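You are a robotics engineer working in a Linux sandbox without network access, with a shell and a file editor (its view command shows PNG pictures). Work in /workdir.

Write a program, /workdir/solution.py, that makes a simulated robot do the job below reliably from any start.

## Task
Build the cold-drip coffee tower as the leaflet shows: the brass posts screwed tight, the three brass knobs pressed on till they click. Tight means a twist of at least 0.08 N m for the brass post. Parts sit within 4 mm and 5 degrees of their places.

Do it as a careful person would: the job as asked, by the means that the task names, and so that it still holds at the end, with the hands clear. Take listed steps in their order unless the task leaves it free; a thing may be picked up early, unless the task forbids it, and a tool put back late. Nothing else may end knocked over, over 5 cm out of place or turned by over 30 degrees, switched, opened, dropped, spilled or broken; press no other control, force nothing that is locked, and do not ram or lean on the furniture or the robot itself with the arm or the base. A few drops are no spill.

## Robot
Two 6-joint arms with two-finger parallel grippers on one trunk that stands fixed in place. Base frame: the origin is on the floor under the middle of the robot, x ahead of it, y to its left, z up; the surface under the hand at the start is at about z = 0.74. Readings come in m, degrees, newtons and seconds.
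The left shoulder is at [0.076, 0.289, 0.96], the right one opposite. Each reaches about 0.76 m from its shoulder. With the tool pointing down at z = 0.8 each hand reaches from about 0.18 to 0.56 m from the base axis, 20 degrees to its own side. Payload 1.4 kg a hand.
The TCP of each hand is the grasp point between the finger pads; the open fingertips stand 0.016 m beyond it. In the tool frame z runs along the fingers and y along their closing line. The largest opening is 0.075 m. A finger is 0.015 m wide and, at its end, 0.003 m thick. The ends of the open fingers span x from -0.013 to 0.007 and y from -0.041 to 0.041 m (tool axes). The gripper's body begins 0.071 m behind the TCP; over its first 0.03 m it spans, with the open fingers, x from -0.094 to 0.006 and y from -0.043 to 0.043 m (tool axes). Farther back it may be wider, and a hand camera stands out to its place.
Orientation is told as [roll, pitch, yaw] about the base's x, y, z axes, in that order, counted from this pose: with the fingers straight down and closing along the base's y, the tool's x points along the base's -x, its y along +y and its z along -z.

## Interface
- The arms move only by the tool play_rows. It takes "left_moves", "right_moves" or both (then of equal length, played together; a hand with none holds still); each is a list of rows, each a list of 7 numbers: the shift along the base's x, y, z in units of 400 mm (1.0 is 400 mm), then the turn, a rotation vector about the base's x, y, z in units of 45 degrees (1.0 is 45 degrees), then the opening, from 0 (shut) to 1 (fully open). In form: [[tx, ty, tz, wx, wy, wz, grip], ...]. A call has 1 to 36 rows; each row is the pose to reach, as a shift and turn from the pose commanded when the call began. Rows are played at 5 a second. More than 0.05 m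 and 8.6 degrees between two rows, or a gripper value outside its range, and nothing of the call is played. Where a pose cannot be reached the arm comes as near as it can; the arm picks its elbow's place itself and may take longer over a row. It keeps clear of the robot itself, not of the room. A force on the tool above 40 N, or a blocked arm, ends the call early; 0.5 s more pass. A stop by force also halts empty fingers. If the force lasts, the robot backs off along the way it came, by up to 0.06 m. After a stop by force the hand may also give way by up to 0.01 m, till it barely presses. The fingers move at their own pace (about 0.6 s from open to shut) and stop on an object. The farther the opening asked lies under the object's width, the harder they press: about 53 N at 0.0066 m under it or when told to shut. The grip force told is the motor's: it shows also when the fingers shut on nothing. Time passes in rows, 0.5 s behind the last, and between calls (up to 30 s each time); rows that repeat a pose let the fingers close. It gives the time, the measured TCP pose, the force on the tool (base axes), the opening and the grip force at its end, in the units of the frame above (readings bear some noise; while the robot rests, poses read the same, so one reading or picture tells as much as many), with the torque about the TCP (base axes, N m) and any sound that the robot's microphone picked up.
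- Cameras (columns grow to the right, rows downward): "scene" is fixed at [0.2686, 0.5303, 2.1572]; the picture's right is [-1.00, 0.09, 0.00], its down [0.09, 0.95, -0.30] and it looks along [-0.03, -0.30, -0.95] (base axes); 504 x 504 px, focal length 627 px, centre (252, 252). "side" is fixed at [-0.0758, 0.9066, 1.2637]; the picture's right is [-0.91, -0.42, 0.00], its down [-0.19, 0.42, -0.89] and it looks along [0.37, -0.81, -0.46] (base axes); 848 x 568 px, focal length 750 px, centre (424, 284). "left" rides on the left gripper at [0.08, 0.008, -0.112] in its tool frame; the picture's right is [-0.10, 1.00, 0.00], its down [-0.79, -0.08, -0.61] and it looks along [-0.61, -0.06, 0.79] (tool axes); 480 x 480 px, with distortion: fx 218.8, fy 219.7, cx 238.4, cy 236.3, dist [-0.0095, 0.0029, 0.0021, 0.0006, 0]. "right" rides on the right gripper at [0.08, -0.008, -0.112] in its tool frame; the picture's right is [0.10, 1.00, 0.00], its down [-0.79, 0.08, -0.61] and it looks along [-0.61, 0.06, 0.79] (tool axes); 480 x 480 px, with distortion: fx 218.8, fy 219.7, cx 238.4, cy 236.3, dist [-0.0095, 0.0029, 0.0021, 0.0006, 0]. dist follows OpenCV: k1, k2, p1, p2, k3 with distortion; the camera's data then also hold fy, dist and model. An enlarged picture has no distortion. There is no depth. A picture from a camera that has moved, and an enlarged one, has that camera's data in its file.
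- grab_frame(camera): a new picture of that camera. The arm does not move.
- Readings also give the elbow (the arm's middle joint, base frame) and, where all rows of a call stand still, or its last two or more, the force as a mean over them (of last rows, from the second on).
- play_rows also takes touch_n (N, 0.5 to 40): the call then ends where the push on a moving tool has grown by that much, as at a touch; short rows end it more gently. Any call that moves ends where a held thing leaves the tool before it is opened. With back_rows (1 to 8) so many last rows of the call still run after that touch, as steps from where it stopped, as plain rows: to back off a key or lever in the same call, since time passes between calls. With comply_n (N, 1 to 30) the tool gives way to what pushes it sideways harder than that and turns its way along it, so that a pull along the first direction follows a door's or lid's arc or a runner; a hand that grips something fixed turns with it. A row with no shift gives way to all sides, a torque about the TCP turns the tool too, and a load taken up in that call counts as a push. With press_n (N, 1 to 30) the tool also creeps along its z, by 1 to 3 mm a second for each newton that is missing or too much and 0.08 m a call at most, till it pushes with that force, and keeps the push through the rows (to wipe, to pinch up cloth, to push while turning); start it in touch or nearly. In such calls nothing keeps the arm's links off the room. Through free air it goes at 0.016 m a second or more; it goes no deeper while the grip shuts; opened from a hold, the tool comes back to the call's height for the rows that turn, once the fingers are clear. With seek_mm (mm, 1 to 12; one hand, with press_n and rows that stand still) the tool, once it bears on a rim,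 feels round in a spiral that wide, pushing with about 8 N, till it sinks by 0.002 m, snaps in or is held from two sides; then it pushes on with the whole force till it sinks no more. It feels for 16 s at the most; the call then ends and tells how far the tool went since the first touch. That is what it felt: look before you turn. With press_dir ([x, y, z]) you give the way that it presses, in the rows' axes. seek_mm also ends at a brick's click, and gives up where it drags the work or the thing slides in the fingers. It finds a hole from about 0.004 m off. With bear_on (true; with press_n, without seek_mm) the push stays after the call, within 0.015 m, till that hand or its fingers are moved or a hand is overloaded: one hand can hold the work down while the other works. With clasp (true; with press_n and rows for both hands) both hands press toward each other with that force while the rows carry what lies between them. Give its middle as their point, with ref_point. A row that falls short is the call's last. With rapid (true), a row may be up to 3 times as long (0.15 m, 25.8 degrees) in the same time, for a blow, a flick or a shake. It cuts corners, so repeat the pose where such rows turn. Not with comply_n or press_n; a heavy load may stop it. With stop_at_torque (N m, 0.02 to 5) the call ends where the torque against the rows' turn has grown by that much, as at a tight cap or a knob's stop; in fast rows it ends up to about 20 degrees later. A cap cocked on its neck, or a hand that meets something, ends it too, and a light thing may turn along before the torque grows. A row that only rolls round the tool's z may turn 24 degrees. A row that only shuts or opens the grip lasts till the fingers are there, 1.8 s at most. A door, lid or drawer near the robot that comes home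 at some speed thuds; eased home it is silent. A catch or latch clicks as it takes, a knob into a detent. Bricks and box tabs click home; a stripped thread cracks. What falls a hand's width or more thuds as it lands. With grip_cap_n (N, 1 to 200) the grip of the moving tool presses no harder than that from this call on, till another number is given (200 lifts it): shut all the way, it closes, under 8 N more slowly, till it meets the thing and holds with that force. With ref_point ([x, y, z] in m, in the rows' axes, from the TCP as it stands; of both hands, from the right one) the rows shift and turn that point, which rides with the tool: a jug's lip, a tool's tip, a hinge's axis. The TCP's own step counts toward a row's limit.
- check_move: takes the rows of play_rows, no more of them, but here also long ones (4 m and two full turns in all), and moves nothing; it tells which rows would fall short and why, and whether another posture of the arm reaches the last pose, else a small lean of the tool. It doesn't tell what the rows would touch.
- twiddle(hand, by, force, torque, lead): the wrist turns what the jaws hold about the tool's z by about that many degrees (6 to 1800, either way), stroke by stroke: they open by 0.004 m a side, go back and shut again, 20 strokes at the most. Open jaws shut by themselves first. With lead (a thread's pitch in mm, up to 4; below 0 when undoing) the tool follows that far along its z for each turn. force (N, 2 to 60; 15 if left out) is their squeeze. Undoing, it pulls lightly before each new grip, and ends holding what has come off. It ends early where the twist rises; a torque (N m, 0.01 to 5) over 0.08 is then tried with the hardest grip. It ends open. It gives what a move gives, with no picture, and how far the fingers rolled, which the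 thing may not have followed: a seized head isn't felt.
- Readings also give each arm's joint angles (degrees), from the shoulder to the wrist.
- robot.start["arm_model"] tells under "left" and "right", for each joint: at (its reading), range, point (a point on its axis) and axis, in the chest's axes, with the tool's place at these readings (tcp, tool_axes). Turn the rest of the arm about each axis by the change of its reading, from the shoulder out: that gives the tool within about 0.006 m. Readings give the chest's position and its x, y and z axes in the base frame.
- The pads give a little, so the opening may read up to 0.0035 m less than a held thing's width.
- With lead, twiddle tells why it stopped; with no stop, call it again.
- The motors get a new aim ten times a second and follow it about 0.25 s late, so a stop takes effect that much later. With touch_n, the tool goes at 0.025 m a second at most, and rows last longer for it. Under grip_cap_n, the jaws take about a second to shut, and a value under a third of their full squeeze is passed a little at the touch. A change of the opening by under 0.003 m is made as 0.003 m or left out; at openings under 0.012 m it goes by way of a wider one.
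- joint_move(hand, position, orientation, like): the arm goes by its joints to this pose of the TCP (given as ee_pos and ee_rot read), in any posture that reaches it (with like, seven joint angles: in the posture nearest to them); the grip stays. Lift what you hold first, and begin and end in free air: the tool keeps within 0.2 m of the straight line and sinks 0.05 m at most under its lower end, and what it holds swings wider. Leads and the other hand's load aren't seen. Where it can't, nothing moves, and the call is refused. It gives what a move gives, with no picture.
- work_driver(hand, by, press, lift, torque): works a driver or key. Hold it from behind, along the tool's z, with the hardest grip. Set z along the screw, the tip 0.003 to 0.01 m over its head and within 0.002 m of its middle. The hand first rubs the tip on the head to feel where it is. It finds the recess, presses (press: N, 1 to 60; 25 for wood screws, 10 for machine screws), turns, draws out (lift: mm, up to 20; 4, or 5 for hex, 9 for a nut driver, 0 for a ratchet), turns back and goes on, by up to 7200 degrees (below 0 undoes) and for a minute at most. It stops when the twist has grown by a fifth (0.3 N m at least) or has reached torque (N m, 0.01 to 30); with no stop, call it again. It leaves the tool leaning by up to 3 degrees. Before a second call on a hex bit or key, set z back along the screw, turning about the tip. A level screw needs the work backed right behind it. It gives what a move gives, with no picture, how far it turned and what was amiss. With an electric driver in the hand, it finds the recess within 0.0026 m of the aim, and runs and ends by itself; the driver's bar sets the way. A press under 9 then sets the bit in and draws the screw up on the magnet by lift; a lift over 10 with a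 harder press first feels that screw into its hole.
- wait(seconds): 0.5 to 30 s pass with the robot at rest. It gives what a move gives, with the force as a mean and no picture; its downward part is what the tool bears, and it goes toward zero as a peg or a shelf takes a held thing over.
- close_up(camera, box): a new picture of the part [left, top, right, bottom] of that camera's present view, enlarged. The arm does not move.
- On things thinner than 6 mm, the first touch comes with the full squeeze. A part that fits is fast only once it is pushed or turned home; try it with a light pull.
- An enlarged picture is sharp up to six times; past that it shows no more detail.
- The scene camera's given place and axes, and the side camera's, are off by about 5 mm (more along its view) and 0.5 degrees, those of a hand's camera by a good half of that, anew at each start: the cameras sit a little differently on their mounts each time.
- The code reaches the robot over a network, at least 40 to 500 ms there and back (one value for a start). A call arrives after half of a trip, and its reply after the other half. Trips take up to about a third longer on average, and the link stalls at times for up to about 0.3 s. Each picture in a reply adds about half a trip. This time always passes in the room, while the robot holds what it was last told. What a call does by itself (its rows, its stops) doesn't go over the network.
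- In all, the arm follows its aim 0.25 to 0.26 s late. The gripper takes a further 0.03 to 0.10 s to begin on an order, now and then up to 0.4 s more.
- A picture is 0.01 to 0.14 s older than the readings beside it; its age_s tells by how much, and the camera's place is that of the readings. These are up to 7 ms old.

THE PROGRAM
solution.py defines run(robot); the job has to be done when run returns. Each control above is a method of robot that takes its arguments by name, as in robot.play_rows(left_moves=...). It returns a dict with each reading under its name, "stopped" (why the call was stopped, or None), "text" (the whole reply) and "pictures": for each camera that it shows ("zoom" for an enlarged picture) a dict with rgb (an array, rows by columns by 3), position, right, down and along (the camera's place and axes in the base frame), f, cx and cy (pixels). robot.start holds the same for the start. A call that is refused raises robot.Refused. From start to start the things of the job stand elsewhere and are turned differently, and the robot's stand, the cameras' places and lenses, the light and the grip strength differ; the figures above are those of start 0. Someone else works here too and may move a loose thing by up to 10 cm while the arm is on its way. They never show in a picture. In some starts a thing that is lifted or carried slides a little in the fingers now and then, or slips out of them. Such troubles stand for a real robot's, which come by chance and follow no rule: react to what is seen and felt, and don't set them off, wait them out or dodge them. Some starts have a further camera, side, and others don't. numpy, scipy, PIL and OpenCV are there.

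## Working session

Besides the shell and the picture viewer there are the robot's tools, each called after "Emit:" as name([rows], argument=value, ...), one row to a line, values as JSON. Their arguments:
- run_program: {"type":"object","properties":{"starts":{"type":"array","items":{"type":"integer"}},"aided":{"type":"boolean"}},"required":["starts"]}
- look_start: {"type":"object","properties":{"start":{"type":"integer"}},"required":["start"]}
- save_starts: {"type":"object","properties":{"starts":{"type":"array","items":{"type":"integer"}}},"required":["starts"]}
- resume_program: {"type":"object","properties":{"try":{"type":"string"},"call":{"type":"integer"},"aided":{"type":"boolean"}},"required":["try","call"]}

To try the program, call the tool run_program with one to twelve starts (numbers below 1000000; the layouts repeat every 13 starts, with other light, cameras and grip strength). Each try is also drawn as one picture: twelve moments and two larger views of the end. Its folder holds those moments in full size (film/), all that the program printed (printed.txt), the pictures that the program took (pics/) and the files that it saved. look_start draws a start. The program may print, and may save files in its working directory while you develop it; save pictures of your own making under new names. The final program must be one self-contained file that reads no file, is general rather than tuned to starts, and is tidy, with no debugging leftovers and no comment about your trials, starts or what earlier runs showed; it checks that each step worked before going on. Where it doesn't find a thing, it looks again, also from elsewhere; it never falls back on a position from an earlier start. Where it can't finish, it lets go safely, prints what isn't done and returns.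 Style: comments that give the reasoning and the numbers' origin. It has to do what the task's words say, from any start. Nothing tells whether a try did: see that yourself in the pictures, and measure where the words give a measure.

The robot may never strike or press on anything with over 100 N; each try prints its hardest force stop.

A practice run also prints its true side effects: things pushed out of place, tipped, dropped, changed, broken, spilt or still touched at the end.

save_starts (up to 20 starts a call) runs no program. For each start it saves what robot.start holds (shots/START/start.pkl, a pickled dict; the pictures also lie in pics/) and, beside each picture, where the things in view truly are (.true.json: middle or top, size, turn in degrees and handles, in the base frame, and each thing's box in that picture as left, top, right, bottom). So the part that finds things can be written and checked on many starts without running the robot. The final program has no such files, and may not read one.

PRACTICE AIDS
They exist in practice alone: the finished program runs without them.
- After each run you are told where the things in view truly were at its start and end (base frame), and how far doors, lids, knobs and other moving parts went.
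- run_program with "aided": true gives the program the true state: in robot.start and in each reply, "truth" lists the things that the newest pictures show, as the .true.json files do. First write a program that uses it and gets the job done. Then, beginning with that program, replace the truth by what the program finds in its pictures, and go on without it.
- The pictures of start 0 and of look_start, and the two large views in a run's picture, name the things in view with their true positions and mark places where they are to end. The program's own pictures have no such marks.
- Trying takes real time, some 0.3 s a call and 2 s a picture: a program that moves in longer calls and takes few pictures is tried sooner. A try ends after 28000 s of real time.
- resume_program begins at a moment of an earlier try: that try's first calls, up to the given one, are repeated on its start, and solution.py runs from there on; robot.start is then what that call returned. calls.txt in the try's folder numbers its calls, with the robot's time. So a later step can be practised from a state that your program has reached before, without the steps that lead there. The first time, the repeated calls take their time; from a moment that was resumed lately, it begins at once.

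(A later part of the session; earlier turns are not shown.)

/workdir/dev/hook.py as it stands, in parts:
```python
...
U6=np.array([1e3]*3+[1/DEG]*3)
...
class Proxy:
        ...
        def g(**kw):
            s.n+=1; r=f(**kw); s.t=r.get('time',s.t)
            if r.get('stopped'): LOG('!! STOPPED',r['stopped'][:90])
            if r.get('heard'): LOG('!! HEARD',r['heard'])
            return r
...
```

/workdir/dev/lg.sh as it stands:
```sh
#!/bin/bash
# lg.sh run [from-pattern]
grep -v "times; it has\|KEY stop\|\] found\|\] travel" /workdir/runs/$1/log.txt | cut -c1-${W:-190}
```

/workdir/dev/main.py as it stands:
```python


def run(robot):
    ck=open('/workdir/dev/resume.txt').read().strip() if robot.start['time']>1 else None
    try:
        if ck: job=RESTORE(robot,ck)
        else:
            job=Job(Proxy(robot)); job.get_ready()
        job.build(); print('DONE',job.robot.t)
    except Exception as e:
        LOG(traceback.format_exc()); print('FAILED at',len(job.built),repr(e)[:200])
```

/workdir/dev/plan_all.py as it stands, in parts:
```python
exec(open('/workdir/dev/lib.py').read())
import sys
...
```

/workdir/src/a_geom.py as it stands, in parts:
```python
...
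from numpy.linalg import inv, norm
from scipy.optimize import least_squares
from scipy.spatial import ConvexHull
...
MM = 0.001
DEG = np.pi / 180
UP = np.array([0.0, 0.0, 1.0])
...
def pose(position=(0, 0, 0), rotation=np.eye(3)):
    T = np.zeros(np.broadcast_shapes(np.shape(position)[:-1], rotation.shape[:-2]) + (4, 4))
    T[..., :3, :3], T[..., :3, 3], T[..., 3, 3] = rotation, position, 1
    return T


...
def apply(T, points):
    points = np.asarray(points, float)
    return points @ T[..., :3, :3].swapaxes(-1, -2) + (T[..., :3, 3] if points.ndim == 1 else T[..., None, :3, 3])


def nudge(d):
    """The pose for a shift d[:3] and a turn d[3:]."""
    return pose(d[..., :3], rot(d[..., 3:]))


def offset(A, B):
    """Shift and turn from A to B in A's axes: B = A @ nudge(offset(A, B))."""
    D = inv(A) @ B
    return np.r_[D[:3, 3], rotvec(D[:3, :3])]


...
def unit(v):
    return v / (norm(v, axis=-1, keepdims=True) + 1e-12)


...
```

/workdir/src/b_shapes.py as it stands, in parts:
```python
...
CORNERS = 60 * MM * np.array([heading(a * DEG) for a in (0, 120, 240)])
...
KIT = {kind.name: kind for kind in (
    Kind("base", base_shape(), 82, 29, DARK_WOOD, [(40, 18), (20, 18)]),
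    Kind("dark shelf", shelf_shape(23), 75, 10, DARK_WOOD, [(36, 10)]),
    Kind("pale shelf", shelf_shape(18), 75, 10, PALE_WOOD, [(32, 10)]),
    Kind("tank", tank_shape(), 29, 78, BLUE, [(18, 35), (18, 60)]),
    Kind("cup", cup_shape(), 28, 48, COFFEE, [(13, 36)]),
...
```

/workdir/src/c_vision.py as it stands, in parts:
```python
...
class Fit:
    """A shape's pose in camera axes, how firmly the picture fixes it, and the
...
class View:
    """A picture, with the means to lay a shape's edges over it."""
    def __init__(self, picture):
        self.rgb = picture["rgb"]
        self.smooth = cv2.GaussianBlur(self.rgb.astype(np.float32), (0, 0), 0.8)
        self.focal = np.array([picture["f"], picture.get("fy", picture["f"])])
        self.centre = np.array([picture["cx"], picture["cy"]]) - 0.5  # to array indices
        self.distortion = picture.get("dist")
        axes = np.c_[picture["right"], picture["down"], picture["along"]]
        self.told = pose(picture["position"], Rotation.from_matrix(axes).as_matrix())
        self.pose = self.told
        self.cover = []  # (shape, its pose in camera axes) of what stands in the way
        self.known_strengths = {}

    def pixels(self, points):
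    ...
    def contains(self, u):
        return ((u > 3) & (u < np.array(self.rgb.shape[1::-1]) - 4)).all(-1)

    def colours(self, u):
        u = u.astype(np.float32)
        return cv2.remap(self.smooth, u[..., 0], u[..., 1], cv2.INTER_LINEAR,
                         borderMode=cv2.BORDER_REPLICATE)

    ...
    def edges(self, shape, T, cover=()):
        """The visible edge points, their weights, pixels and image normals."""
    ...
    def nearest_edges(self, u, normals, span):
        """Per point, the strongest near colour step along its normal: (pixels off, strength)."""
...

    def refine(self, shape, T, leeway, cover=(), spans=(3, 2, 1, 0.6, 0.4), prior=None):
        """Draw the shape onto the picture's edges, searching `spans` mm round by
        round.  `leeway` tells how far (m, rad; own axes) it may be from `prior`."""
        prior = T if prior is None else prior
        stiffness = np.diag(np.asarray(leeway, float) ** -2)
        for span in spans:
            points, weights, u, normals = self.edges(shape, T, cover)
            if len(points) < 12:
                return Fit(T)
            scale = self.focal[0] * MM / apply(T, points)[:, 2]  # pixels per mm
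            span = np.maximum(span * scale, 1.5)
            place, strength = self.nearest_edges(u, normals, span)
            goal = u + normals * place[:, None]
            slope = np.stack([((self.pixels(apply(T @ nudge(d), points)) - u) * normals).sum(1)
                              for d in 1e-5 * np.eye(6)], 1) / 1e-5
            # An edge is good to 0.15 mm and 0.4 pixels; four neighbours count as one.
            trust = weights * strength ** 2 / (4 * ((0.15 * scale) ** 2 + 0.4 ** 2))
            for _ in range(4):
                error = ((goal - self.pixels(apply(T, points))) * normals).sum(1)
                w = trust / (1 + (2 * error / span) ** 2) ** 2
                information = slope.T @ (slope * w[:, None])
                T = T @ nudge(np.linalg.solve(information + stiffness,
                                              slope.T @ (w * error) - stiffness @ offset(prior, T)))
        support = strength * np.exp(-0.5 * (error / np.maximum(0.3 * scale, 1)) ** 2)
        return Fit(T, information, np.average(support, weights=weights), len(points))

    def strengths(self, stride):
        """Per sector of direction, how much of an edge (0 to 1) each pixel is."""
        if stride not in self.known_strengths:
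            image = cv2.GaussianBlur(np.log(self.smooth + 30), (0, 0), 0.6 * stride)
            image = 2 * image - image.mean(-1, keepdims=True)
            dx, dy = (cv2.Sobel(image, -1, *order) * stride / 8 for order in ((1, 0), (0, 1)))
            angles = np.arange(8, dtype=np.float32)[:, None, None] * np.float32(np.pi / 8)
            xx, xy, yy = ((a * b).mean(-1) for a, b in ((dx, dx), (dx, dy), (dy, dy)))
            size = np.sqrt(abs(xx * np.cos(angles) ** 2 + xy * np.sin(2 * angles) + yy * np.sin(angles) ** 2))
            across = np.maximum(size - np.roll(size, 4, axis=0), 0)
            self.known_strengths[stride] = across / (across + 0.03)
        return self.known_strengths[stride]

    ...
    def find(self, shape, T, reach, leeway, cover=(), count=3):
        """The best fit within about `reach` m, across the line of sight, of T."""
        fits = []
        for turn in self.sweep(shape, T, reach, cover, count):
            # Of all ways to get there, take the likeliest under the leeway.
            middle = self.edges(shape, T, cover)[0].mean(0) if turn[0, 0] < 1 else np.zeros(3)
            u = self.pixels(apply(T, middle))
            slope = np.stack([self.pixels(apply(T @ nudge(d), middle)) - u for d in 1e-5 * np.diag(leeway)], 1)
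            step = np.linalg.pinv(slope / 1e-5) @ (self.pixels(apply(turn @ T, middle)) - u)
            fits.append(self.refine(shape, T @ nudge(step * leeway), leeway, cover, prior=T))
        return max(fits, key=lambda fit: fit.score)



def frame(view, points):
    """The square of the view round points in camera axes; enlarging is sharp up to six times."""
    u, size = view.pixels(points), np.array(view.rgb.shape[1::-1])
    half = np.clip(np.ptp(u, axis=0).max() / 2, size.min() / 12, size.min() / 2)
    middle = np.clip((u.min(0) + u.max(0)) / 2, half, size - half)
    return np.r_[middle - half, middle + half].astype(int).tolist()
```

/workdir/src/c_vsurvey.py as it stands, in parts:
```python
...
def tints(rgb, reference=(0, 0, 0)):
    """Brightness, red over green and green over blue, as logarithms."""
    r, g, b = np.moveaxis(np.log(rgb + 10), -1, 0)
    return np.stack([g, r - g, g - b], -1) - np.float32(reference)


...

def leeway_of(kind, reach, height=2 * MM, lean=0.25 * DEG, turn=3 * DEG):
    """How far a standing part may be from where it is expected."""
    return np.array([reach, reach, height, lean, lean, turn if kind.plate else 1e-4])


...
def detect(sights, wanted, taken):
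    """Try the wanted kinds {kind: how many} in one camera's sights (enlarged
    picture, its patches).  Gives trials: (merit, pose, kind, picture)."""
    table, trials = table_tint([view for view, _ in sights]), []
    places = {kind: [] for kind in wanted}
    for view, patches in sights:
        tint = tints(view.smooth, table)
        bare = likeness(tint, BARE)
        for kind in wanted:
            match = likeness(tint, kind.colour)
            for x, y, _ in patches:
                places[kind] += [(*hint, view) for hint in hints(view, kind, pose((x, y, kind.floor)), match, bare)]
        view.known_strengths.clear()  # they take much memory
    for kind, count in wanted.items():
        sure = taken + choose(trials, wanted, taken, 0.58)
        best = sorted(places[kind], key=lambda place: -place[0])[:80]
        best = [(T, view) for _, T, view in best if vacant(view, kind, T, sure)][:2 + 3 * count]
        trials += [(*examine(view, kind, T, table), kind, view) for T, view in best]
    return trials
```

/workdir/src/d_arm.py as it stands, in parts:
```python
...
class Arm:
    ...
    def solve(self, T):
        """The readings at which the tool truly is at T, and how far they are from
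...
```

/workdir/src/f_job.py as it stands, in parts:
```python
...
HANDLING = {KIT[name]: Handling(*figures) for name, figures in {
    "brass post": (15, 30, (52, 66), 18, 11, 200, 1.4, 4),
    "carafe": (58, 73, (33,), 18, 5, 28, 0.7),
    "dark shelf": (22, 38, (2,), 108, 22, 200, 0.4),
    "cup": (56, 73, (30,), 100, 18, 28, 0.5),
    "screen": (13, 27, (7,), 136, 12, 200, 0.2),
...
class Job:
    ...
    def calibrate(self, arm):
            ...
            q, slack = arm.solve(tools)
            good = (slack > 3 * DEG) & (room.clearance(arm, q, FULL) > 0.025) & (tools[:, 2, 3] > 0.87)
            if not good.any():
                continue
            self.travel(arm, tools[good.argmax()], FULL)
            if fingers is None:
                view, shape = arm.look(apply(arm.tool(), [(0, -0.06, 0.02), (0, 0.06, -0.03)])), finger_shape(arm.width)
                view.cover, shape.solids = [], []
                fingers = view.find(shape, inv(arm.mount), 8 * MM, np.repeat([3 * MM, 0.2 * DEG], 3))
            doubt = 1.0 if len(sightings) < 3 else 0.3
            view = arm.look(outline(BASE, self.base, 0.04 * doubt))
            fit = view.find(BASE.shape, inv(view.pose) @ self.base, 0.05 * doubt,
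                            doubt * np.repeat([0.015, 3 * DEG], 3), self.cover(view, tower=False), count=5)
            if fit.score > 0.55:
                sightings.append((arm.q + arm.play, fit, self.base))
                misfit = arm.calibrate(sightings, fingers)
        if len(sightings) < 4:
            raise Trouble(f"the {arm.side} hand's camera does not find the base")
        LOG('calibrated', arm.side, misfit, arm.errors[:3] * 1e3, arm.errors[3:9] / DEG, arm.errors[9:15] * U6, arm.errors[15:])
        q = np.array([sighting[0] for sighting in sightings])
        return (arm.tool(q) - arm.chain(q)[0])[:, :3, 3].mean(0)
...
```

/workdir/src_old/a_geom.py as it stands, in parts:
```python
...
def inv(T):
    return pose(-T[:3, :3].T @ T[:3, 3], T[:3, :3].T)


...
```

View /workdir/pics/a.png

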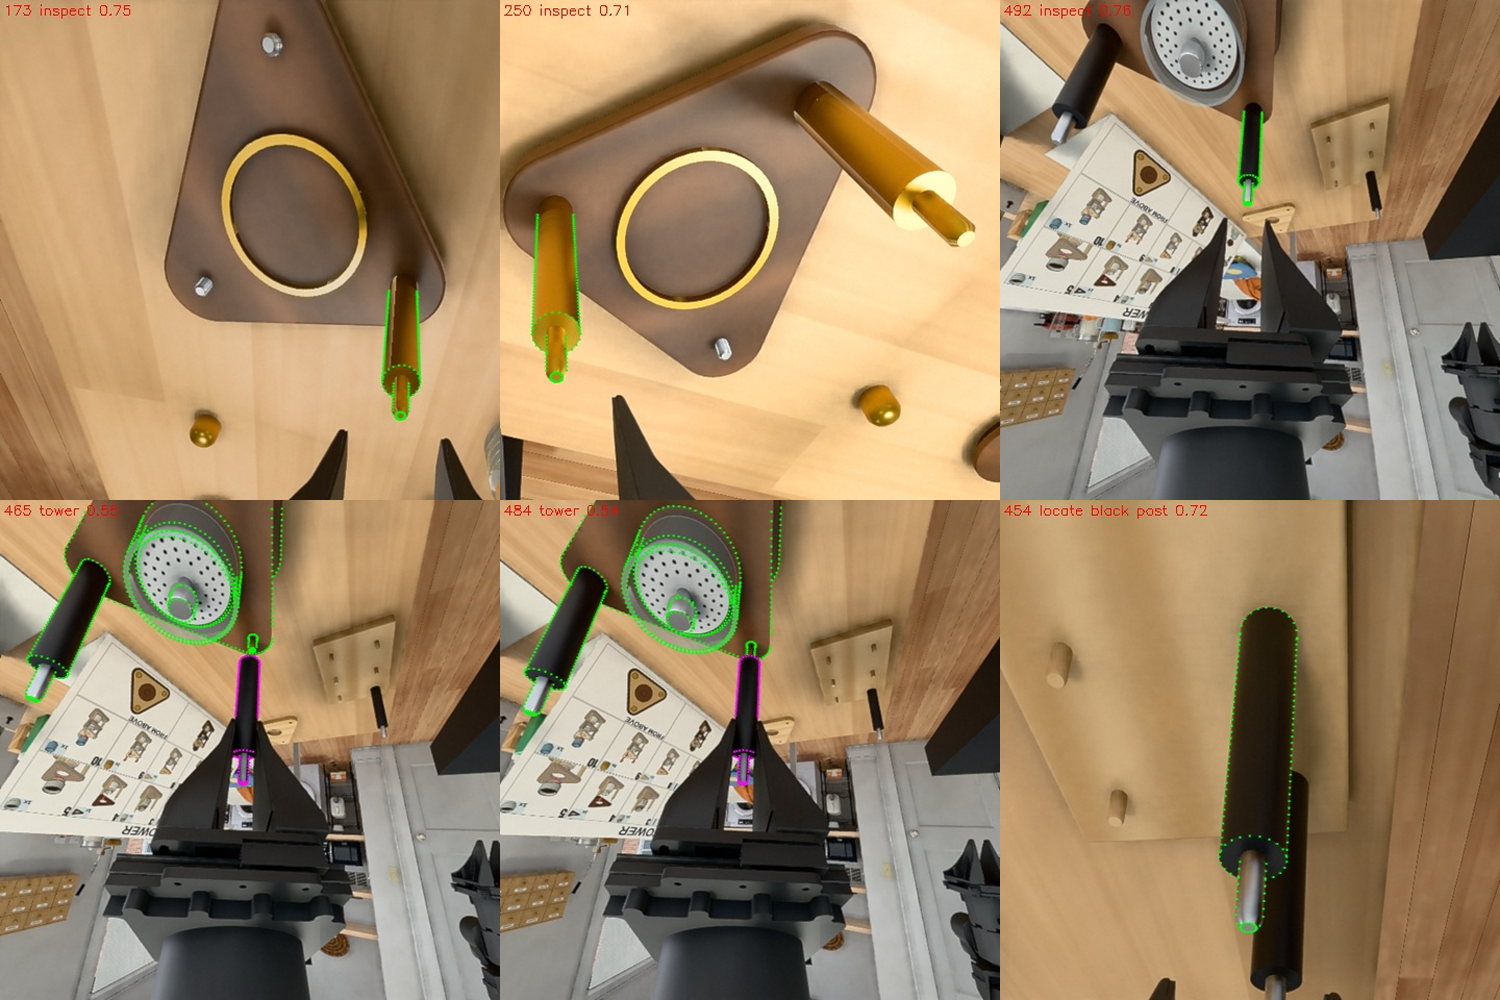

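```bash
cd /workdir; for r in 016_start8 016_start10; do W=140 dev/lg.sh $r | grep -v "gripped\|lifted\|  held\|locate\|  settle [0-9.]*$\|checkp\|^ \|calibr" | sed 's/ w 1.*//' ; done | cut -c1-135
```

```text
[104 187] PICK brass post left cost 0.51 tilt 38 tip 66 [462.63 307.19 754.  ]
[113 227]   tower 0.83 145 [ 0.14  0.61 -0.58  0.14  0.06  0.08]
[121 236]   settle 0.5 land [-0.28  0.35 11.  ] dip [ 1.47 -0.97 12.49]
[122 237]    down [ 4.7  -2.99 11.79] F [ 4.4 -3.7 -0.2] M [0.06 0.02 0.02]
[124 238]   tower 0.84 149 [-0.29 -0.59  0.15  0.14  0.1   0.03]
[130 245]   settle 0.3 land [-0.29  0.28 11.  ] dip [ 1.38 -0.96 10.35]
[131 246]    down [ 5.5  -4.59 11.46] F [ 6.2 -5.1  0. ] M [0.11 0.1  0.01]
[133 247]   tower 0.84 151 [-0.15  0.07 -0.03  0.13  0.1  -0.07]
[142 257]   settle 2.3 land [ 0.55 -0.58 11.  ] dip [ 1.43 -1.24  8.83]
[143 258]    down [ 1.93 -1.61  4.91] F [ 9.  -6.4 -0.8] M [0.26 0.24 0.06]
[146 262]   tower 0.85 91 [0.41 0.05 0.04 0.05 0.06 0.05]
[146 262] INSPECT brass post 0.76 162 [-1.18 -1.28  1.7   0.93 -0.91  0.  ]
[146 262] TIGHTEN right 37.5 119.99999999999999
[151 282]   tower 0.84 306 [ 0.38 -0.36 -0.78  0.01  0.03  0.02]
[154 285]   tower 0.83 307 [-0.02  1.08 -1.7  -0.02  0.09  0.03]
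[157 292]   stroke 120 lag [ 0.27  1.47 -1.23  1.18  0.05  1.  ] F [-4.5 -4.4  2.1] M [-0.11  0.11  0.09]
[160 296]   tower 0.83 306 [-0.98 -1.16 -1.59 -0.    0.05 -0.1 ]
[164 304]   stroke 240 lag [ 0.22  1.42 -1.1   0.97  0.16  0.48] F [-8.5 -6.9 -0.2] M [0.08 0.01 0.06]
[167 308]   tower 0.83 307 [ 0.16  0.07 -1.22 -0.04  0.07 -0.04]
[171 316]   stroke 360 lag [ 0.18  1.52 -1.12  1.04  0.33  0.72] F [-3.8 -3.2 -0.2] M [-0.04 -0.05  0.09]
[174 320]   tower 0.83 307 [ 0.    0.19 -1.53 -0.02  0.06  0.05]
[177 328]   stroke 480 lag [ 0.19  1.51 -1.27  1.19  0.19  0.8 ] F [-6.9 -6.7  0.1] M [-0.08 -0.09  0.07]
[180 332]   tower 0.83 306 [ 0.04 -0.14 -1.81 -0.03  0.08 -0.1 ]
[184 340]   stroke 600 lag [ 0.2   1.41 -1.13  1.09  0.12  0.71] F [-7.1 -7.7  0.3] M [-0.02 -0.08  0.09]
[187 344]   tower 0.83 306 [-0.29 -0.15 -1.71 -0.02  0.07  0.02]
[189 351]   stroke 720 lag [ 0.18  1.46 -1.14  1.16  0.43  1.12] F [-5.9 -5.2 -0.4] M [-0.14  0.01  0.04]
[192 355]   tower 0.83 306 [ 0.35  0.06 -1.43 -0.02  0.06  0.03]
[194 361]   stroke 840 lag [ 0.21  1.28 -0.81  0.74  0.18  0.9 ] F [-9.6 -7.7 -0.1] M [-0.02 -0.01  0.12]
[197 365]   tower 0.84 306 [-0.18 -0.18 -1.68 -0.02  0.07  0.02]
[199 371]   stroke 960 lag [ 0.27  1.44 -1.01  0.88  0.22  0.68] F [-0.7 -0.7  1. ] M [-0.01 -0.02  0.07]
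[202 375]   tower 0.83 306 [ 0.29  0.09 -1.73 -0.01  0.07 -0.02]
[205 382]   stroke 1080 lag [ 0.15  1.24 -0.71  0.64  0.18  0.4 ] F [-9.  -7.6 -0.2] M [ 0.11 -0.03  0.09]
[208 386]   tower 0.83 306 [ 0.03  0.1  -1.46 -0.02  0.04  0.02]
[210 392]   stroke 1200 lag [ 0.25  0.84  0.07 -0.01  0.09  0.49] F [-2.3 -2.6  0.5] M [ 0.05 -0.02  0.1 ]
[213 396]   tower 0.84 306 [-0.35 -0.08 -1.82  0.    0.07 -0.03]
[215 402]   stroke 1320 lag [0.18 0.87 0.   0.08 0.12 0.39] F [-10.7  -8.   -0.1] M [ 0.08 -0.21  0.09]
[217 405]   proof lag [ 0.03  1.45 -1.25  1.2   0.08  0.7 ] F [-6.9 -5.7 -0.3] M [-0.14 -0.04  0.07]
[220 409]   tower 0.83 306 [ 0.13 -0.11 -1.27 -0.01 -0.03 -0.03]
[223 416]   stroke 1440 lag [ 0.19  1.41 -0.88  0.84  0.43  0.89] F [-4.8 -4.2  0.2] M [ 0.03 -0.02  0.21]
[225 418]   proof lag [ 0.18  1.53 -1.43  1.44  0.25  1.14] F [-6.7 -5.6  0.6] M [-0.03 -0.1   0.26]
[228 421]   tower 0.85 74 [ 1.53  0.26 -0.71  0.1  -0.01 -2.28]
[228 421] INSPECT brass post 0.75 147 [-0.52 -0.97 -1.86  1.1  -0.3  -0.  ]
[228 421] PICK brass post left cost 0.24 tilt 23 tip 52 [470.95 255.69 754.  ]
[239 452]   tower 0.82 308 [ 0.98  0.17 -0.8   0.06 -0.03 -0.04]
[244 459]   settle 0.6 land [ 0.63 -0.37 11.  ] dip [ 0.41 -0.25  7.09]
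[245 460]    down [ 0.03 -0.03  4.82] F [ 4.2 -2.2  1.4] M [ 0.15  0.37 -0.06]
[248 464]   tower 0.82 330 [-0.26 -0.54  0.13  0.01  0.06 -0.53]
[248 464] INSPECT brass post 0.76 163 [-0.19 -0.08  3.8   0.11 -0.14 -0.  ]
[248 464] TIGHTEN left 22.5 140.00000000000003
[250 472]   tower 0.78 390 [ 1.46 -0.56 -0.09  0.19 -0.14  0.08]
[254 476]   tower 0.79 399 [ 0.54  0.43 -0.43  0.17 -0.21  0.1 ]
[256 482]   stroke 140 lag [-0.22  0.98 -0.7   0.78 -0.27 -0.3 ] F [-12.7   5.4   0.1] M [-0.06 -0.18  0.03]
[259 486]   tower 0.79 395 [-1.32  0.66 -0.63  0.18 -0.18 -0.14]
[262 494]   stroke 280 lag [-0.25  0.82 -0.33  0.41 -0.28 -0.35] F [-11.4   6.5  -0.3] M [-0.05 -0.19  0.07]
[265 498]   tower 0.79 398 [ 0.22 -0.15 -0.39  0.18 -0.14 -0.03]
[269 507]   stroke 420 lag [-0.15  1.35 -1.32  1.2  -0.32 -0.62] F [-8.4  3.2  0.5] M [0.14 0.12 0.09]
[272 511]   tower 0.79 397 [-0.27  0.07 -0.48  0.17 -0.17 -0.05]
[276 520]   stroke 560 lag [-0.28  1.46 -1.48  1.36 -0.38 -0.69] F [-11.3   5.1   0.7] M [0.05 0.09 0.06]
[279 525]   tower 0.79 398 [ 0.14  0.05 -0.55  0.18 -0.17  0.04]
[281 531]   stroke 700 lag [-0.22  1.2  -1.01  0.95 -0.29 -0.61] F [-8.8  3.7  1.3] M [ 0.12 -0.03  0.05]
[284 535]   tower 0.79 398 [-0.24 -0.09 -0.56  0.19 -0.17 -0.  ]
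[286 542]   stroke 840 lag [-0.16  1.14 -0.85  0.86 -0.42 -0.56] F [-8.7  3.5  0.1] M [0.17 0.14 0.05]
[289 546]   tower 0.79 397 [ 0.05 -0.02 -0.62  0.19 -0.17 -0.02]
[291 553]   stroke 980 lag [-0.2   0.86 -0.45  0.55 -0.23 -0.36] F [-9.8  4.4  0.6] M [-0.01 -0.2   0.04]
[294 557]   tower 0.79 398 [ 0.15 -0.04 -0.52  0.17 -0.17  0.  ]
[296 564]   stroke 1120 lag [-0.2   0.97 -0.71  0.76 -0.23 -0.58] F [-8.3  3.5 -0.4] M [ 0.01 -0.17  0.06]
[299 568]   tower 0.79 396 [-0.14  0.11 -0.47  0.18 -0.15  0.01]
[302 575]   stroke 1260 lag [-0.11  1.13 -0.96  0.91 -0.39 -0.53] F [-10.7   4.7  -0.4] M [ 0.03 -0.06  0.07]
[305 579]   tower 0.79 397 [ 0.18 -0.12 -0.52  0.18 -0.19 -0.02]
[308 586]   stroke 1400 lag [-0.24  1.07 -0.91  0.9  -0.4  -0.71] F [-11.    4.5   0.5] M [-0.09 -0.09  0.06]
[310 588]   proof lag [ 0.07  0.53  0.39 -0.23 -0.26 -0.28] F [-9.   4.4 -0.7] M [-0.14 -0.14  0.06]
[313 593]   tower 0.79 398 [ 0.    0.02 -0.36  0.17 -0.16 -0.02]
[315 599]   stroke 1540 lag [-0.28  0.99 -0.61  0.89 -0.29 -1.71] F [-9.   3.5  0.2] M [ 0.05 -0.05  0.29]
[317 601]   proof lag [ 0.24  0.84 -0.16  0.85 -0.57 -2.09] F [-8.   3.7  0.9] M [-0.14 -0.15  0.29]
[318 603] Traceback (most recent call last):
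<run_path>.Trouble: the left hand cannot reach [0.48 0.02 0.91]

[101 152] PICK brass post left cost 0.30 tilt 30 tip 66 [500.42 411.1  754.  ]
[112 193]   tower 0.83 167 [-0.06  0.82 -0.52  0.09 -0.06  0.  ]
[121 202]   settle 1.6 land [ 0.46 -0.3  11.  ] dip [ 2.07 -1.06 10.76]
[122 203]    down [ 5.1  -2.84 11.6 ] F [ 8.4 -4.6 -0.1] M [ 0.12  0.04 -0.04]
[124 204]   tower 0.85 168 [ 0.28 -0.76  0.1   0.07  0.02  0.21]
[127 207]   settle 0.5 land [ 0.41 -0.18 11.  ] dip [ 2.12 -0.85  9.76]
[128 208]    down [ 5.72 -3.76 10.41] F [ 6.6 -4.4 -0.2] M [ 0.13  0.03 -0.03]
[130 209]   tower 0.85 166 [-0.26 -0.13  0.15  0.07 -0.02 -0.06]
[135 215]   settle 0.8 land [-0.34  0.07 11.  ] dip [ 1.36 -0.73 10.7 ]
[136 216]    down [ 3.68 -1.98 10.26] F [ 5.4 -2.8  0.9] M [ 0.06  0.07 -0.03]
[138 217]   tower 0.84 167 [-0.04  0.09  0.19  0.07  0.01  0.09]
[142 221]   settle 0.5 land [ 0.19 -0.24 11.  ] dip [ 1.79 -1.01  9.42]
[143 222]    down [ 3.64 -2.18  9.75] F [-4.5  1.5 -0.1] M [-0.01  0.   -0.02]
[145 223]   tower 0.84 165 [ 0.24  0.49  0.11  0.05 -0.02 -0.06]
[149 228]   settle 0.4 land [ 0.14  0.09 11.  ] dip [ 0.67 -0.33  9.35]
[150 229]    down [ 4.99 -1.87 10.61] F [ 2.4 -1.4  0.8] M [ 0.07  0.08 -0.06]
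[152 230]   tower 0.85 168 [-0.77 -0.17  0.28  0.1   0.05 -0.15]
[158 236]   settle 0.6 land [-0.13  0.16 11.  ] dip [ 0.77 -0.28  9.19]
[159 237]    down [ 4.22 -2.04 10.05] F [ 7.2 -3.1  0.7] M [0.02 0.13 0.  ]
[161 238]   tower 0.85 169 [ 0.34 -0.23  0.27  0.09  0.    0.11]
[166 243]   settle 0.5 land [ 0.5  -0.19 11.  ] dip [ 2.52 -1.15  8.44]
[167 244]    down [ 3.   -1.99  5.78] F [ 1.8 -0.8  0.8] M [ 0.04  0.09 -0.06]
[168 245]    down [ 3.5  -2.38  5.69] F [-5.4  1.6 -0.7] M [ 0.04 -0.01 -0.02]
[171 248]   tower 0.85 122 [ 0.39  0.62  0.08  0.06 -0.01 -0.05]
[171 248] INSPECT brass post 0.73 163 [-0.72 -1.42  1.84  0.64 -0.12  0.  ]
[171 248] TIGHTEN left 29.999999999999996 119.99999999999996
[173 255]   tower 0.86 241 [ 2.78 -0.7   0.02  0.23 -0.09  0.13]
[176 258]   tower 0.86 261 [-2.09  0.88 -0.18  0.21 -0.03 -0.26]
[180 265]   stroke 120 lag [-0.11  0.88 -0.49  0.7  -0.18 -0.26] F [-11.    3.7   0.4] M [-0.05  0.07  0.08]
[183 268]   tower 0.86 263 [-1.03 -0.65 -0.11  0.14  0.02  0.02]
[187 276]   stroke 240 lag [-0.25  1.49 -1.58  1.63 -0.76 -0.59] F [-10.2   4.6   0.3] M [-0.09  0.02  0.09]
[190 280]   tower 0.86 263 [ 0.01  0.29 -0.04  0.17  0.03  0.01]
[192 285]   stroke 360 lag [-0.13  1.24 -1.1   1.15 -0.18 -0.64] F [-9.2  1.8  0. ] M [-0.01  0.08  0.11]
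[195 289]   tower 0.86 267 [ 0.05 -0.24  0.14  0.16  0.01  0.03]
[199 296]   stroke 480 lag [-0.21  1.29 -1.17  1.26 -0.35 -0.95] F [-9.2  2.8  0.6] M [-0.02  0.11  0.11]
[202 299]   tower 0.86 267 [ 0.24  0.08 -0.02  0.19  0.02  0.04]
[208 308]   stroke 600 lag [-0.03  1.12 -0.83  0.95 -0.41 -0.41] F [-0.2  0.6  0.3] M [-0.04 -0.06  0.07]
[211 312]   tower 0.86 267 [-0.3  -0.27  0.04  0.13  0.03  0.06]
[215 320]   stroke 720 lag [-0.24  0.85 -0.38  0.69 -0.35 -0.74] F [-10.9   2.5   0.7] M [-0.07 -0.17  0.07]
[218 323]   tower 0.86 267 [ 0.3   0.1   0.2   0.15 -0.01  0.  ]
[224 332]   stroke 840 lag [-0.09  1.37 -1.45  1.4  -0.34 -0.55] F [-11.8   2.7   0.2] M [0.11 0.07 0.08]
[227 336]   tower 0.86 263 [0.12 0.08 0.05 0.15 0.   0.01]
[231 343]   stroke 960 lag [-0.1   1.26 -1.15  1.12 -0.27 -0.5 ] F [-10.1   3.    0.8] M [0.02 0.11 0.1 ]
[234 347]   tower 0.86 267 [-0.27  0.01  0.02  0.17  0.03  0.01]
[240 356]   stroke 1080 lag [-0.3   1.22 -1.05  1.24 -0.81 -0.63] F [-10.5   3.3   0.1] M [-0.08 -0.11  0.08]
[243 359]   tower 0.86 267 [ 0.29 -0.13  0.17  0.15  0.04  0.13]
[246 366]   stroke 1200 lag [-0.08  1.26 -1.18  1.23 -0.27 -0.56] F [-10.    3.4   0. ] M [0.02 0.13 0.12]
[249 369]   tower 0.86 262 [-0.31 -0.03  0.08  0.14  0.01 -0.03]
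[253 377]   stroke 1320 lag [-0.07  1.66 -1.92  1.83 -0.3  -0.69] F [-1.5  1.   1.4] M [-0.04  0.09  0.07]
[255 379]   proof lag [-0.14  1.1  -0.65  0.83 -0.18 -0.72] F [-13.2   4.7  -0.4] M [-0.06  0.    0.06]
[258 383]   tower 0.86 264 [-0.    0.19  0.16  0.15  0.02 -0.09]
[264 392]   stroke 1440 lag [-0.17  2.02 -2.66  2.61 -0.64 -1.18] F [-8.9  1.4 -0.2] M [ 0.12 -0.02  0.21]
[266 395]   proof lag [-0.14  1.37 -1.24  1.18 -0.33 -1.04] F [-11.9   3.3  -0.5] M [-0.07 -0.05  0.21]
[267 396] Traceback (most recent call last):
<run_path>.Trouble: the left hand cannot reach [0.54 0.08 0.9 ]
```

```bash
cd /workdir; cp -r src src_016; python3 - <<'E'
p='src/c_vision.py'; s=open(p).read()
def rep(a,b,cnt=1):
    global s
    assert s.count(a)>=1,a
    s=s.replace(a,b)
rep('''        self.rgb = picture["rgb"]
        self.smooth = cv2.GaussianBlur(self.rgb.astype(np.float32), (0, 0), 0.8)
''','''        self.rgb = cv2.GaussianBlur(picture["rgb"], (0, 0), 0.8)
        self.size = np.array(self.rgb.shape[1::-1])
''')
rep("(u < np.array(self.rgb.shape[1::-1]) - 4)","(u < self.size - 4)")
rep('''        return cv2.remap(self.smooth, u[..., 0], u[..., 1], cv2.INTER_LINEAR,
                         borderMode=cv2.BORDER_REPLICATE)''','''        return np.float32(cv2.remap(self.rgb, u[..., 0], u[..., 1], cv2.INTER_LINEAR, borderMode=cv2.BORDER_REPLICATE))''')
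rep("np.log(self.smooth + 30)","np.log(self.rgb + np.float32(30))")
a=s.index("    def refine("); b=s.index("    def strengths(")
s=s[:a]+'''    def refine(self, shape, T, leeway, cover=(), spans=(3, 2, 1, 0.6, 0.4), prior=None):
        """Draw the shape onto the picture's edges, searching `spans` mm round by
        round.  The columns of `leeway` are its likely departures from `prior`."""
        prior = T if prior is None else prior
        # Blur and shading make things look up to 0.2 mm stouter or thinner.  This swell
        # is a seventh unknown; else a thin post would seem millimetres nearer or farther.
        stiffness, swell = block_diag(inv(leeway @ leeway.T), (0.2 * MM) ** -2), 0.0
        for span in spans:
            points, weights, u, normals = self.edges(shape, T, cover)
            if len(points) < 12:
                return Fit(T)
            outward = unit(points * (1, 1, 0))

            def across(T, swell):
                """How far each edge point lies along its normal."""
                return ((self.pixels(apply(T, points + swell * outward)) - u) * normals).sum(1)
            scale = self.focal[0] * MM / apply(T, points)[:, 2]  # pixels per mm
            span = np.maximum(span * scale, 1.5)
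            place, strength = self.nearest_edges(u, normals, span)
            slope = np.stack([across(T @ nudge(d[:6]), d[6]) for d in 1e-5 * np.eye(7)], 1) / 1e-5
            # An edge is good to 0.15 mm and 0.4 pixels; four neighbours count as one.
            trust = weights * strength ** 2 / (4 * ((0.15 * scale) ** 2 + 0.4 ** 2))
            for _ in range(4):
                error = place - across(T, swell)
                w = trust / (1 + (2 * error / span) ** 2) ** 2
                information = slope.T @ (slope * w[:, None])
                step = np.linalg.solve(information + stiffness,
                                       slope.T @ (w * error) - stiffness @ np.r_[offset(prior, T), swell])
                T, swell = T @ nudge(step[:6]), np.clip(swell + step[6], -0.4 * MM, 0.4 * MM)
        shared = information[:6, 6]
        information = information[:6, :6] - np.outer(shared, shared) / (information + stiffness)[6, 6]
        support = strength * np.exp(-0.5 * (error / np.maximum(0.3 * scale, 1)) ** 2)
        fit = Fit(T, information, np.average(support, weights=weights), len(points))
        fit.swell = swell
        return fit

'''+s[b:]
rep("for d in 1e-5 * np.diag(leeway)], 1)","for d in 1e-5 * leeway.T], 1)")
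rep("T @ nudge(step * leeway)","T @ nudge(leeway @ step)")
a=s.index("def frame(")
s=s[:a].rstrip()+'''


def frame(view, points):
    """The square of the view round points in camera axes; enlarging is sharp up to six times."""
    u = np.clip(view.pixels(points), 0, view.size)
    half = np.clip(np.ptp(u, axis=0).max() / 2, view.size.min() / 12, view.size.min() / 2)
    middle = np.clip((u.min(0) + u.max(0)) / 2, half, view.size - half)
    return np.r_[middle - half, middle + half].astype(int).tolist()
'''
open(p,'w').write(s)
p='src/a_geom.py'; s=open(p).read()
rep("from scipy.optimize","from scipy.linalg import block_diag\nfrom scipy.optimize")
open(p,'w').write(s)
p='src/c_vsurvey.py'; s=open(p).read()
rep("np.log(rgb + 10)","np.log(rgb + np.float32(10))")
rep("view.smooth","view.rgb")
rep('''turn=3 * DEG):
    """How far a standing part may be from where it is expected."""
    return np.array([reach, reach, height, lean, lean, turn if kind.plate else 1e-4])''','''turn=3 * DEG, pivot=0.0):
    """How far a part may be from where it is expected; it leans about the height `pivot`."""
    leeway = np.diag([reach, reach, height, lean, lean, turn if kind.plate else 1e-4])
    leeway[1, 3], leeway[0, 4] = pivot * lean, -pivot * lean
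    return leeway''')
open(p,'w').write(s)
p='src/f_job.py'; s=open(p).read()
rep("8 * MM, np.repeat([3 * MM, 0.2 * DEG], 3))","8 * MM, np.diag(np.repeat([3 * MM, 0.2 * DEG], 3)))")
rep("doubt * np.repeat([0.015, 3 * DEG], 3)","doubt * np.diag(np.repeat([0.015, 3 * DEG], 3))")
open(p,'w').write(s)
E
cat >> dev/lib.py <<'E'
def callpics(run):
    """call number -> picture dict"""
    import json
    calls=[int(l.split()[0]) for l in open(f'/workdir/runs/{run}/calls.txt') if 'close_up' in l]
    fs=sorted(_g.glob(f'/workdir/runs/{run}/pics/*_zoom.json'),key=lambda f:int(os.path.basename(f).split('_')[0]))
    assert len(calls)==len(fs),(len(calls),len(fs))
    def load(n):
        f=fs[calls.index(n)]; d=json.load(open(f)); d['rgb']=cv2.imread(f[:-4]+'png')[:,:,::-1].copy(); return View(d)
    return load
E
cat > dev/an24.py <<'E'
exec(open('/workdir/dev/lib.py').read())
import re
for run in ('016_start4','016_start6','016_start8'):
    load=callpics(run)
    for l in open(f'/workdir/runs/{run}/log.txt'):
        m=re.match(r'\[(\d+) \d+\] INSPECT (\w+ post) \S+ \d+ (.*)',l)
        if not m: continue
        n=int(m[1]); kind=KIT[m[2]]; v=load(n); _,(( Tt,),),_=pickle.load(open(f'/workdir/runs/{run}/dbg/{n:04d}.pkl','rb'))[:3]; Tp=pickle.load(open(f'/workdir/runs/{run}/dbg/{n:04d}b.pkl','rb'))[1][0][0]
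        at=CORNERS[norm(CORNERS-(inv(Tt)@Tp)[:3,3],axis=1).argmin()]+HANDLING[kind].seat*UP
        f=v.find(kind.shape,Tt@pose(at),8*MM,leeway_of(kind,2*MM,3*MM,2*DEG)); g=v.find(kind.shape,Tt@pose(at),8*MM,leeway_of(kind,.4*MM,3*MM,1*DEG))
        print(n,m[2][:5],m[3][:-6],(offset(Tt@pose(at),f.T)*U6)[:5],'%.2f'%(f.swell*1e3),(offset(Tt@pose(at),g.T)*U6)[:5],'%.2f f %.0f'%(g.swell*1e3,v.focal[0]))
E
python3 dev/an24.py
```

```text
127 brass [ 0.55 -1.2   2.03  0.57  0.4   [ 0.45 -0.95  2.42  0.49  0.37] -0.03 [ 0.08 -0.1   3.92  0.13  0.23] -0.09 f 339
177 brass [-1.46  0.31 -2.52  0.38 -0.08  [-1.08  0.5  -0.18  0.5   0.63] -0.16 [-0.08  0.4  -0.09  0.41  0.08] -0.15 f 421
198 brass [-0.14 -0.01  3.82  0.08 -0.1   [-0.65 -0.38  2.69  0.23 -0.34] 0.07 [-0.13 -0.02  3.81  0.08 -0.11] 0.02 f 605
258 brass [-1.86 -0.15 -1.64  0.13  0.24  [-0.56  0.13  0.09  0.14  0.13] -0.12 [-0.11  0.21  0.66  0.13  0.08] -0.15 f 684
276 brass [-1.08 -0.42  1.86  0.25 -0.45  [-0.95 -0.35  2.09  0.23 -0.39] -0.02 [-0.16  0.01  3.6   0.1  -0.07] -0.08 f 448
325 brass [-0.55 -0.02 -1.45  0.03 -0.25  [ 0.04  0.04 -0.61  0.04 -0.28] -0.05 [ 0.01  0.04 -0.62  0.04 -0.26] -0.05 f 454
498 black [ 0.16 -1.84 -2.07  0.78 -0.54  [ 0.12 -1.39 -0.13 -0.41 -0.57] -0.16 [ 0.04 -0.19  1.42 -0.69 -0.56] -0.24 f 256
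519 black [-1.12 -0.5   0.75  0.18 -0.38  [-0.87 -0.4   1.04  0.13 -0.32] -0.03 [-0.11 -0.05  2.19 -0.04  0.03] -0.09 f 599
542 black [-0.95 -0.26 -0.96 -0.2  -0.12  [-0.21  0.1  -0.32 -0.19 -0.13] -0.05 [-0.09  0.15 -0.15 -0.22 -0.09] -0.06 f 390
124 brass [ 0.4  -1.63  1.53  0.72  0.41  [ 0.28 -1.12  2.37  0.52  0.37] -0.06 [ 0.04 -0.13  3.99  0.13  0.28] -0.13 f 284
173 brass [-1.88  0.64 -2.79  0.51  0.09  [-0.32  0.67 -0.55  0.55  0.03] -0.16 [-0.04  0.57 -0.26  0.48 -0.02] -0.17 f 430
195 brass [-0.19 -0.12  3.53  0.18 -0.16  [-0.57 -0.3   2.68  0.25 -0.32] 0.05 [-0.07 -0.06  3.77  0.17 -0.12] 0.00 f 664
250 brass [-0.14  0.61 -0.66  0.12  0.09  [-0.02 -0.   -0.22 -0.06  0.04] -0.03 [-0.02 -0.   -0.19 -0.05  0.04] -0.03 f 553
273 brass [-1.45 -0.38  1.33  0.17 -0.72  [-1.1  -0.27  1.93  0.14 -0.56] -0.04 [-0.14 -0.01  3.57  0.05 -0.15] -0.11 f 422
324 brass [-0.37 -0.01 -1.52  0.04 -0.37  [-1.45  0.77 -0.57  0.54  0.48] -0.25 [-0.02  0.09 -0.44  0.07 -0.17] -0.06 f 452
452 black [ 0.88 -1.99 -1.91  1.03  0.55  [ 0.84 -1.2   0.08  0.07  0.53] -0.17 [ 0.62 -0.11  1.67 -0.35  0.68] -0.25 f 258
492 black [ 1.44 -2.85 -1.89  0.97  1.13  [ 0.92 -2.5   0.5  -0.13 -0.26] -0.22 [-0.58 -1.04  2.    0.21 -0.28] -0.33 f 216
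517 black [0.26 0.19 0.27 0.18 0.49 [ 0.51  0.19  0.59 -0.1   0.16] -0.04 [ 0.29  0.11  0.55 -0.15  0.36] -0.02 f 605
146 brass [-1.18 -1.28  1.7   0.93 -0.91  [-0.83 -0.93  2.29  0.72 -0.71] -0.06 [-0.06 -0.11  3.67  0.23 -0.23] -0.12 f 216
228 brass [-0.52 -0.97 -1.86  1.1  -0.3   [-0.07 -0.33 -0.63  0.63  0.04] -0.11 [ 0.08 -0.08 -0.18  0.43  0.19] -0.13 f 216
248 brass [-0.19 -0.08  3.8   0.11 -0.14  [-0.57 -0.5   2.81  0.28 -0.33] 0.06 [-0.13 -0.03  3.92  0.08 -0.13] 0.01 f 584
```

```bash
cd /workdir; wc -l src/*.py dev/hook.py dev/main.py; cat mk.sh
```

```text
  110 src/a_geom.py
  207 src/b_shapes.py
  187 src/c_vision.py
  120 src/c_vsurvey.py
  244 src/d_arm.py
  137 src/e_room.py
  530 src/f_job.py
   65 dev/hook.py
   11 dev/main.py
 1611 total
#!/bin/bash
cd /workdir; cat src/[a-f]_*.py dev/hook.py ${1:-dev/main.py} > solution.py; python3 -c "import solution"
```

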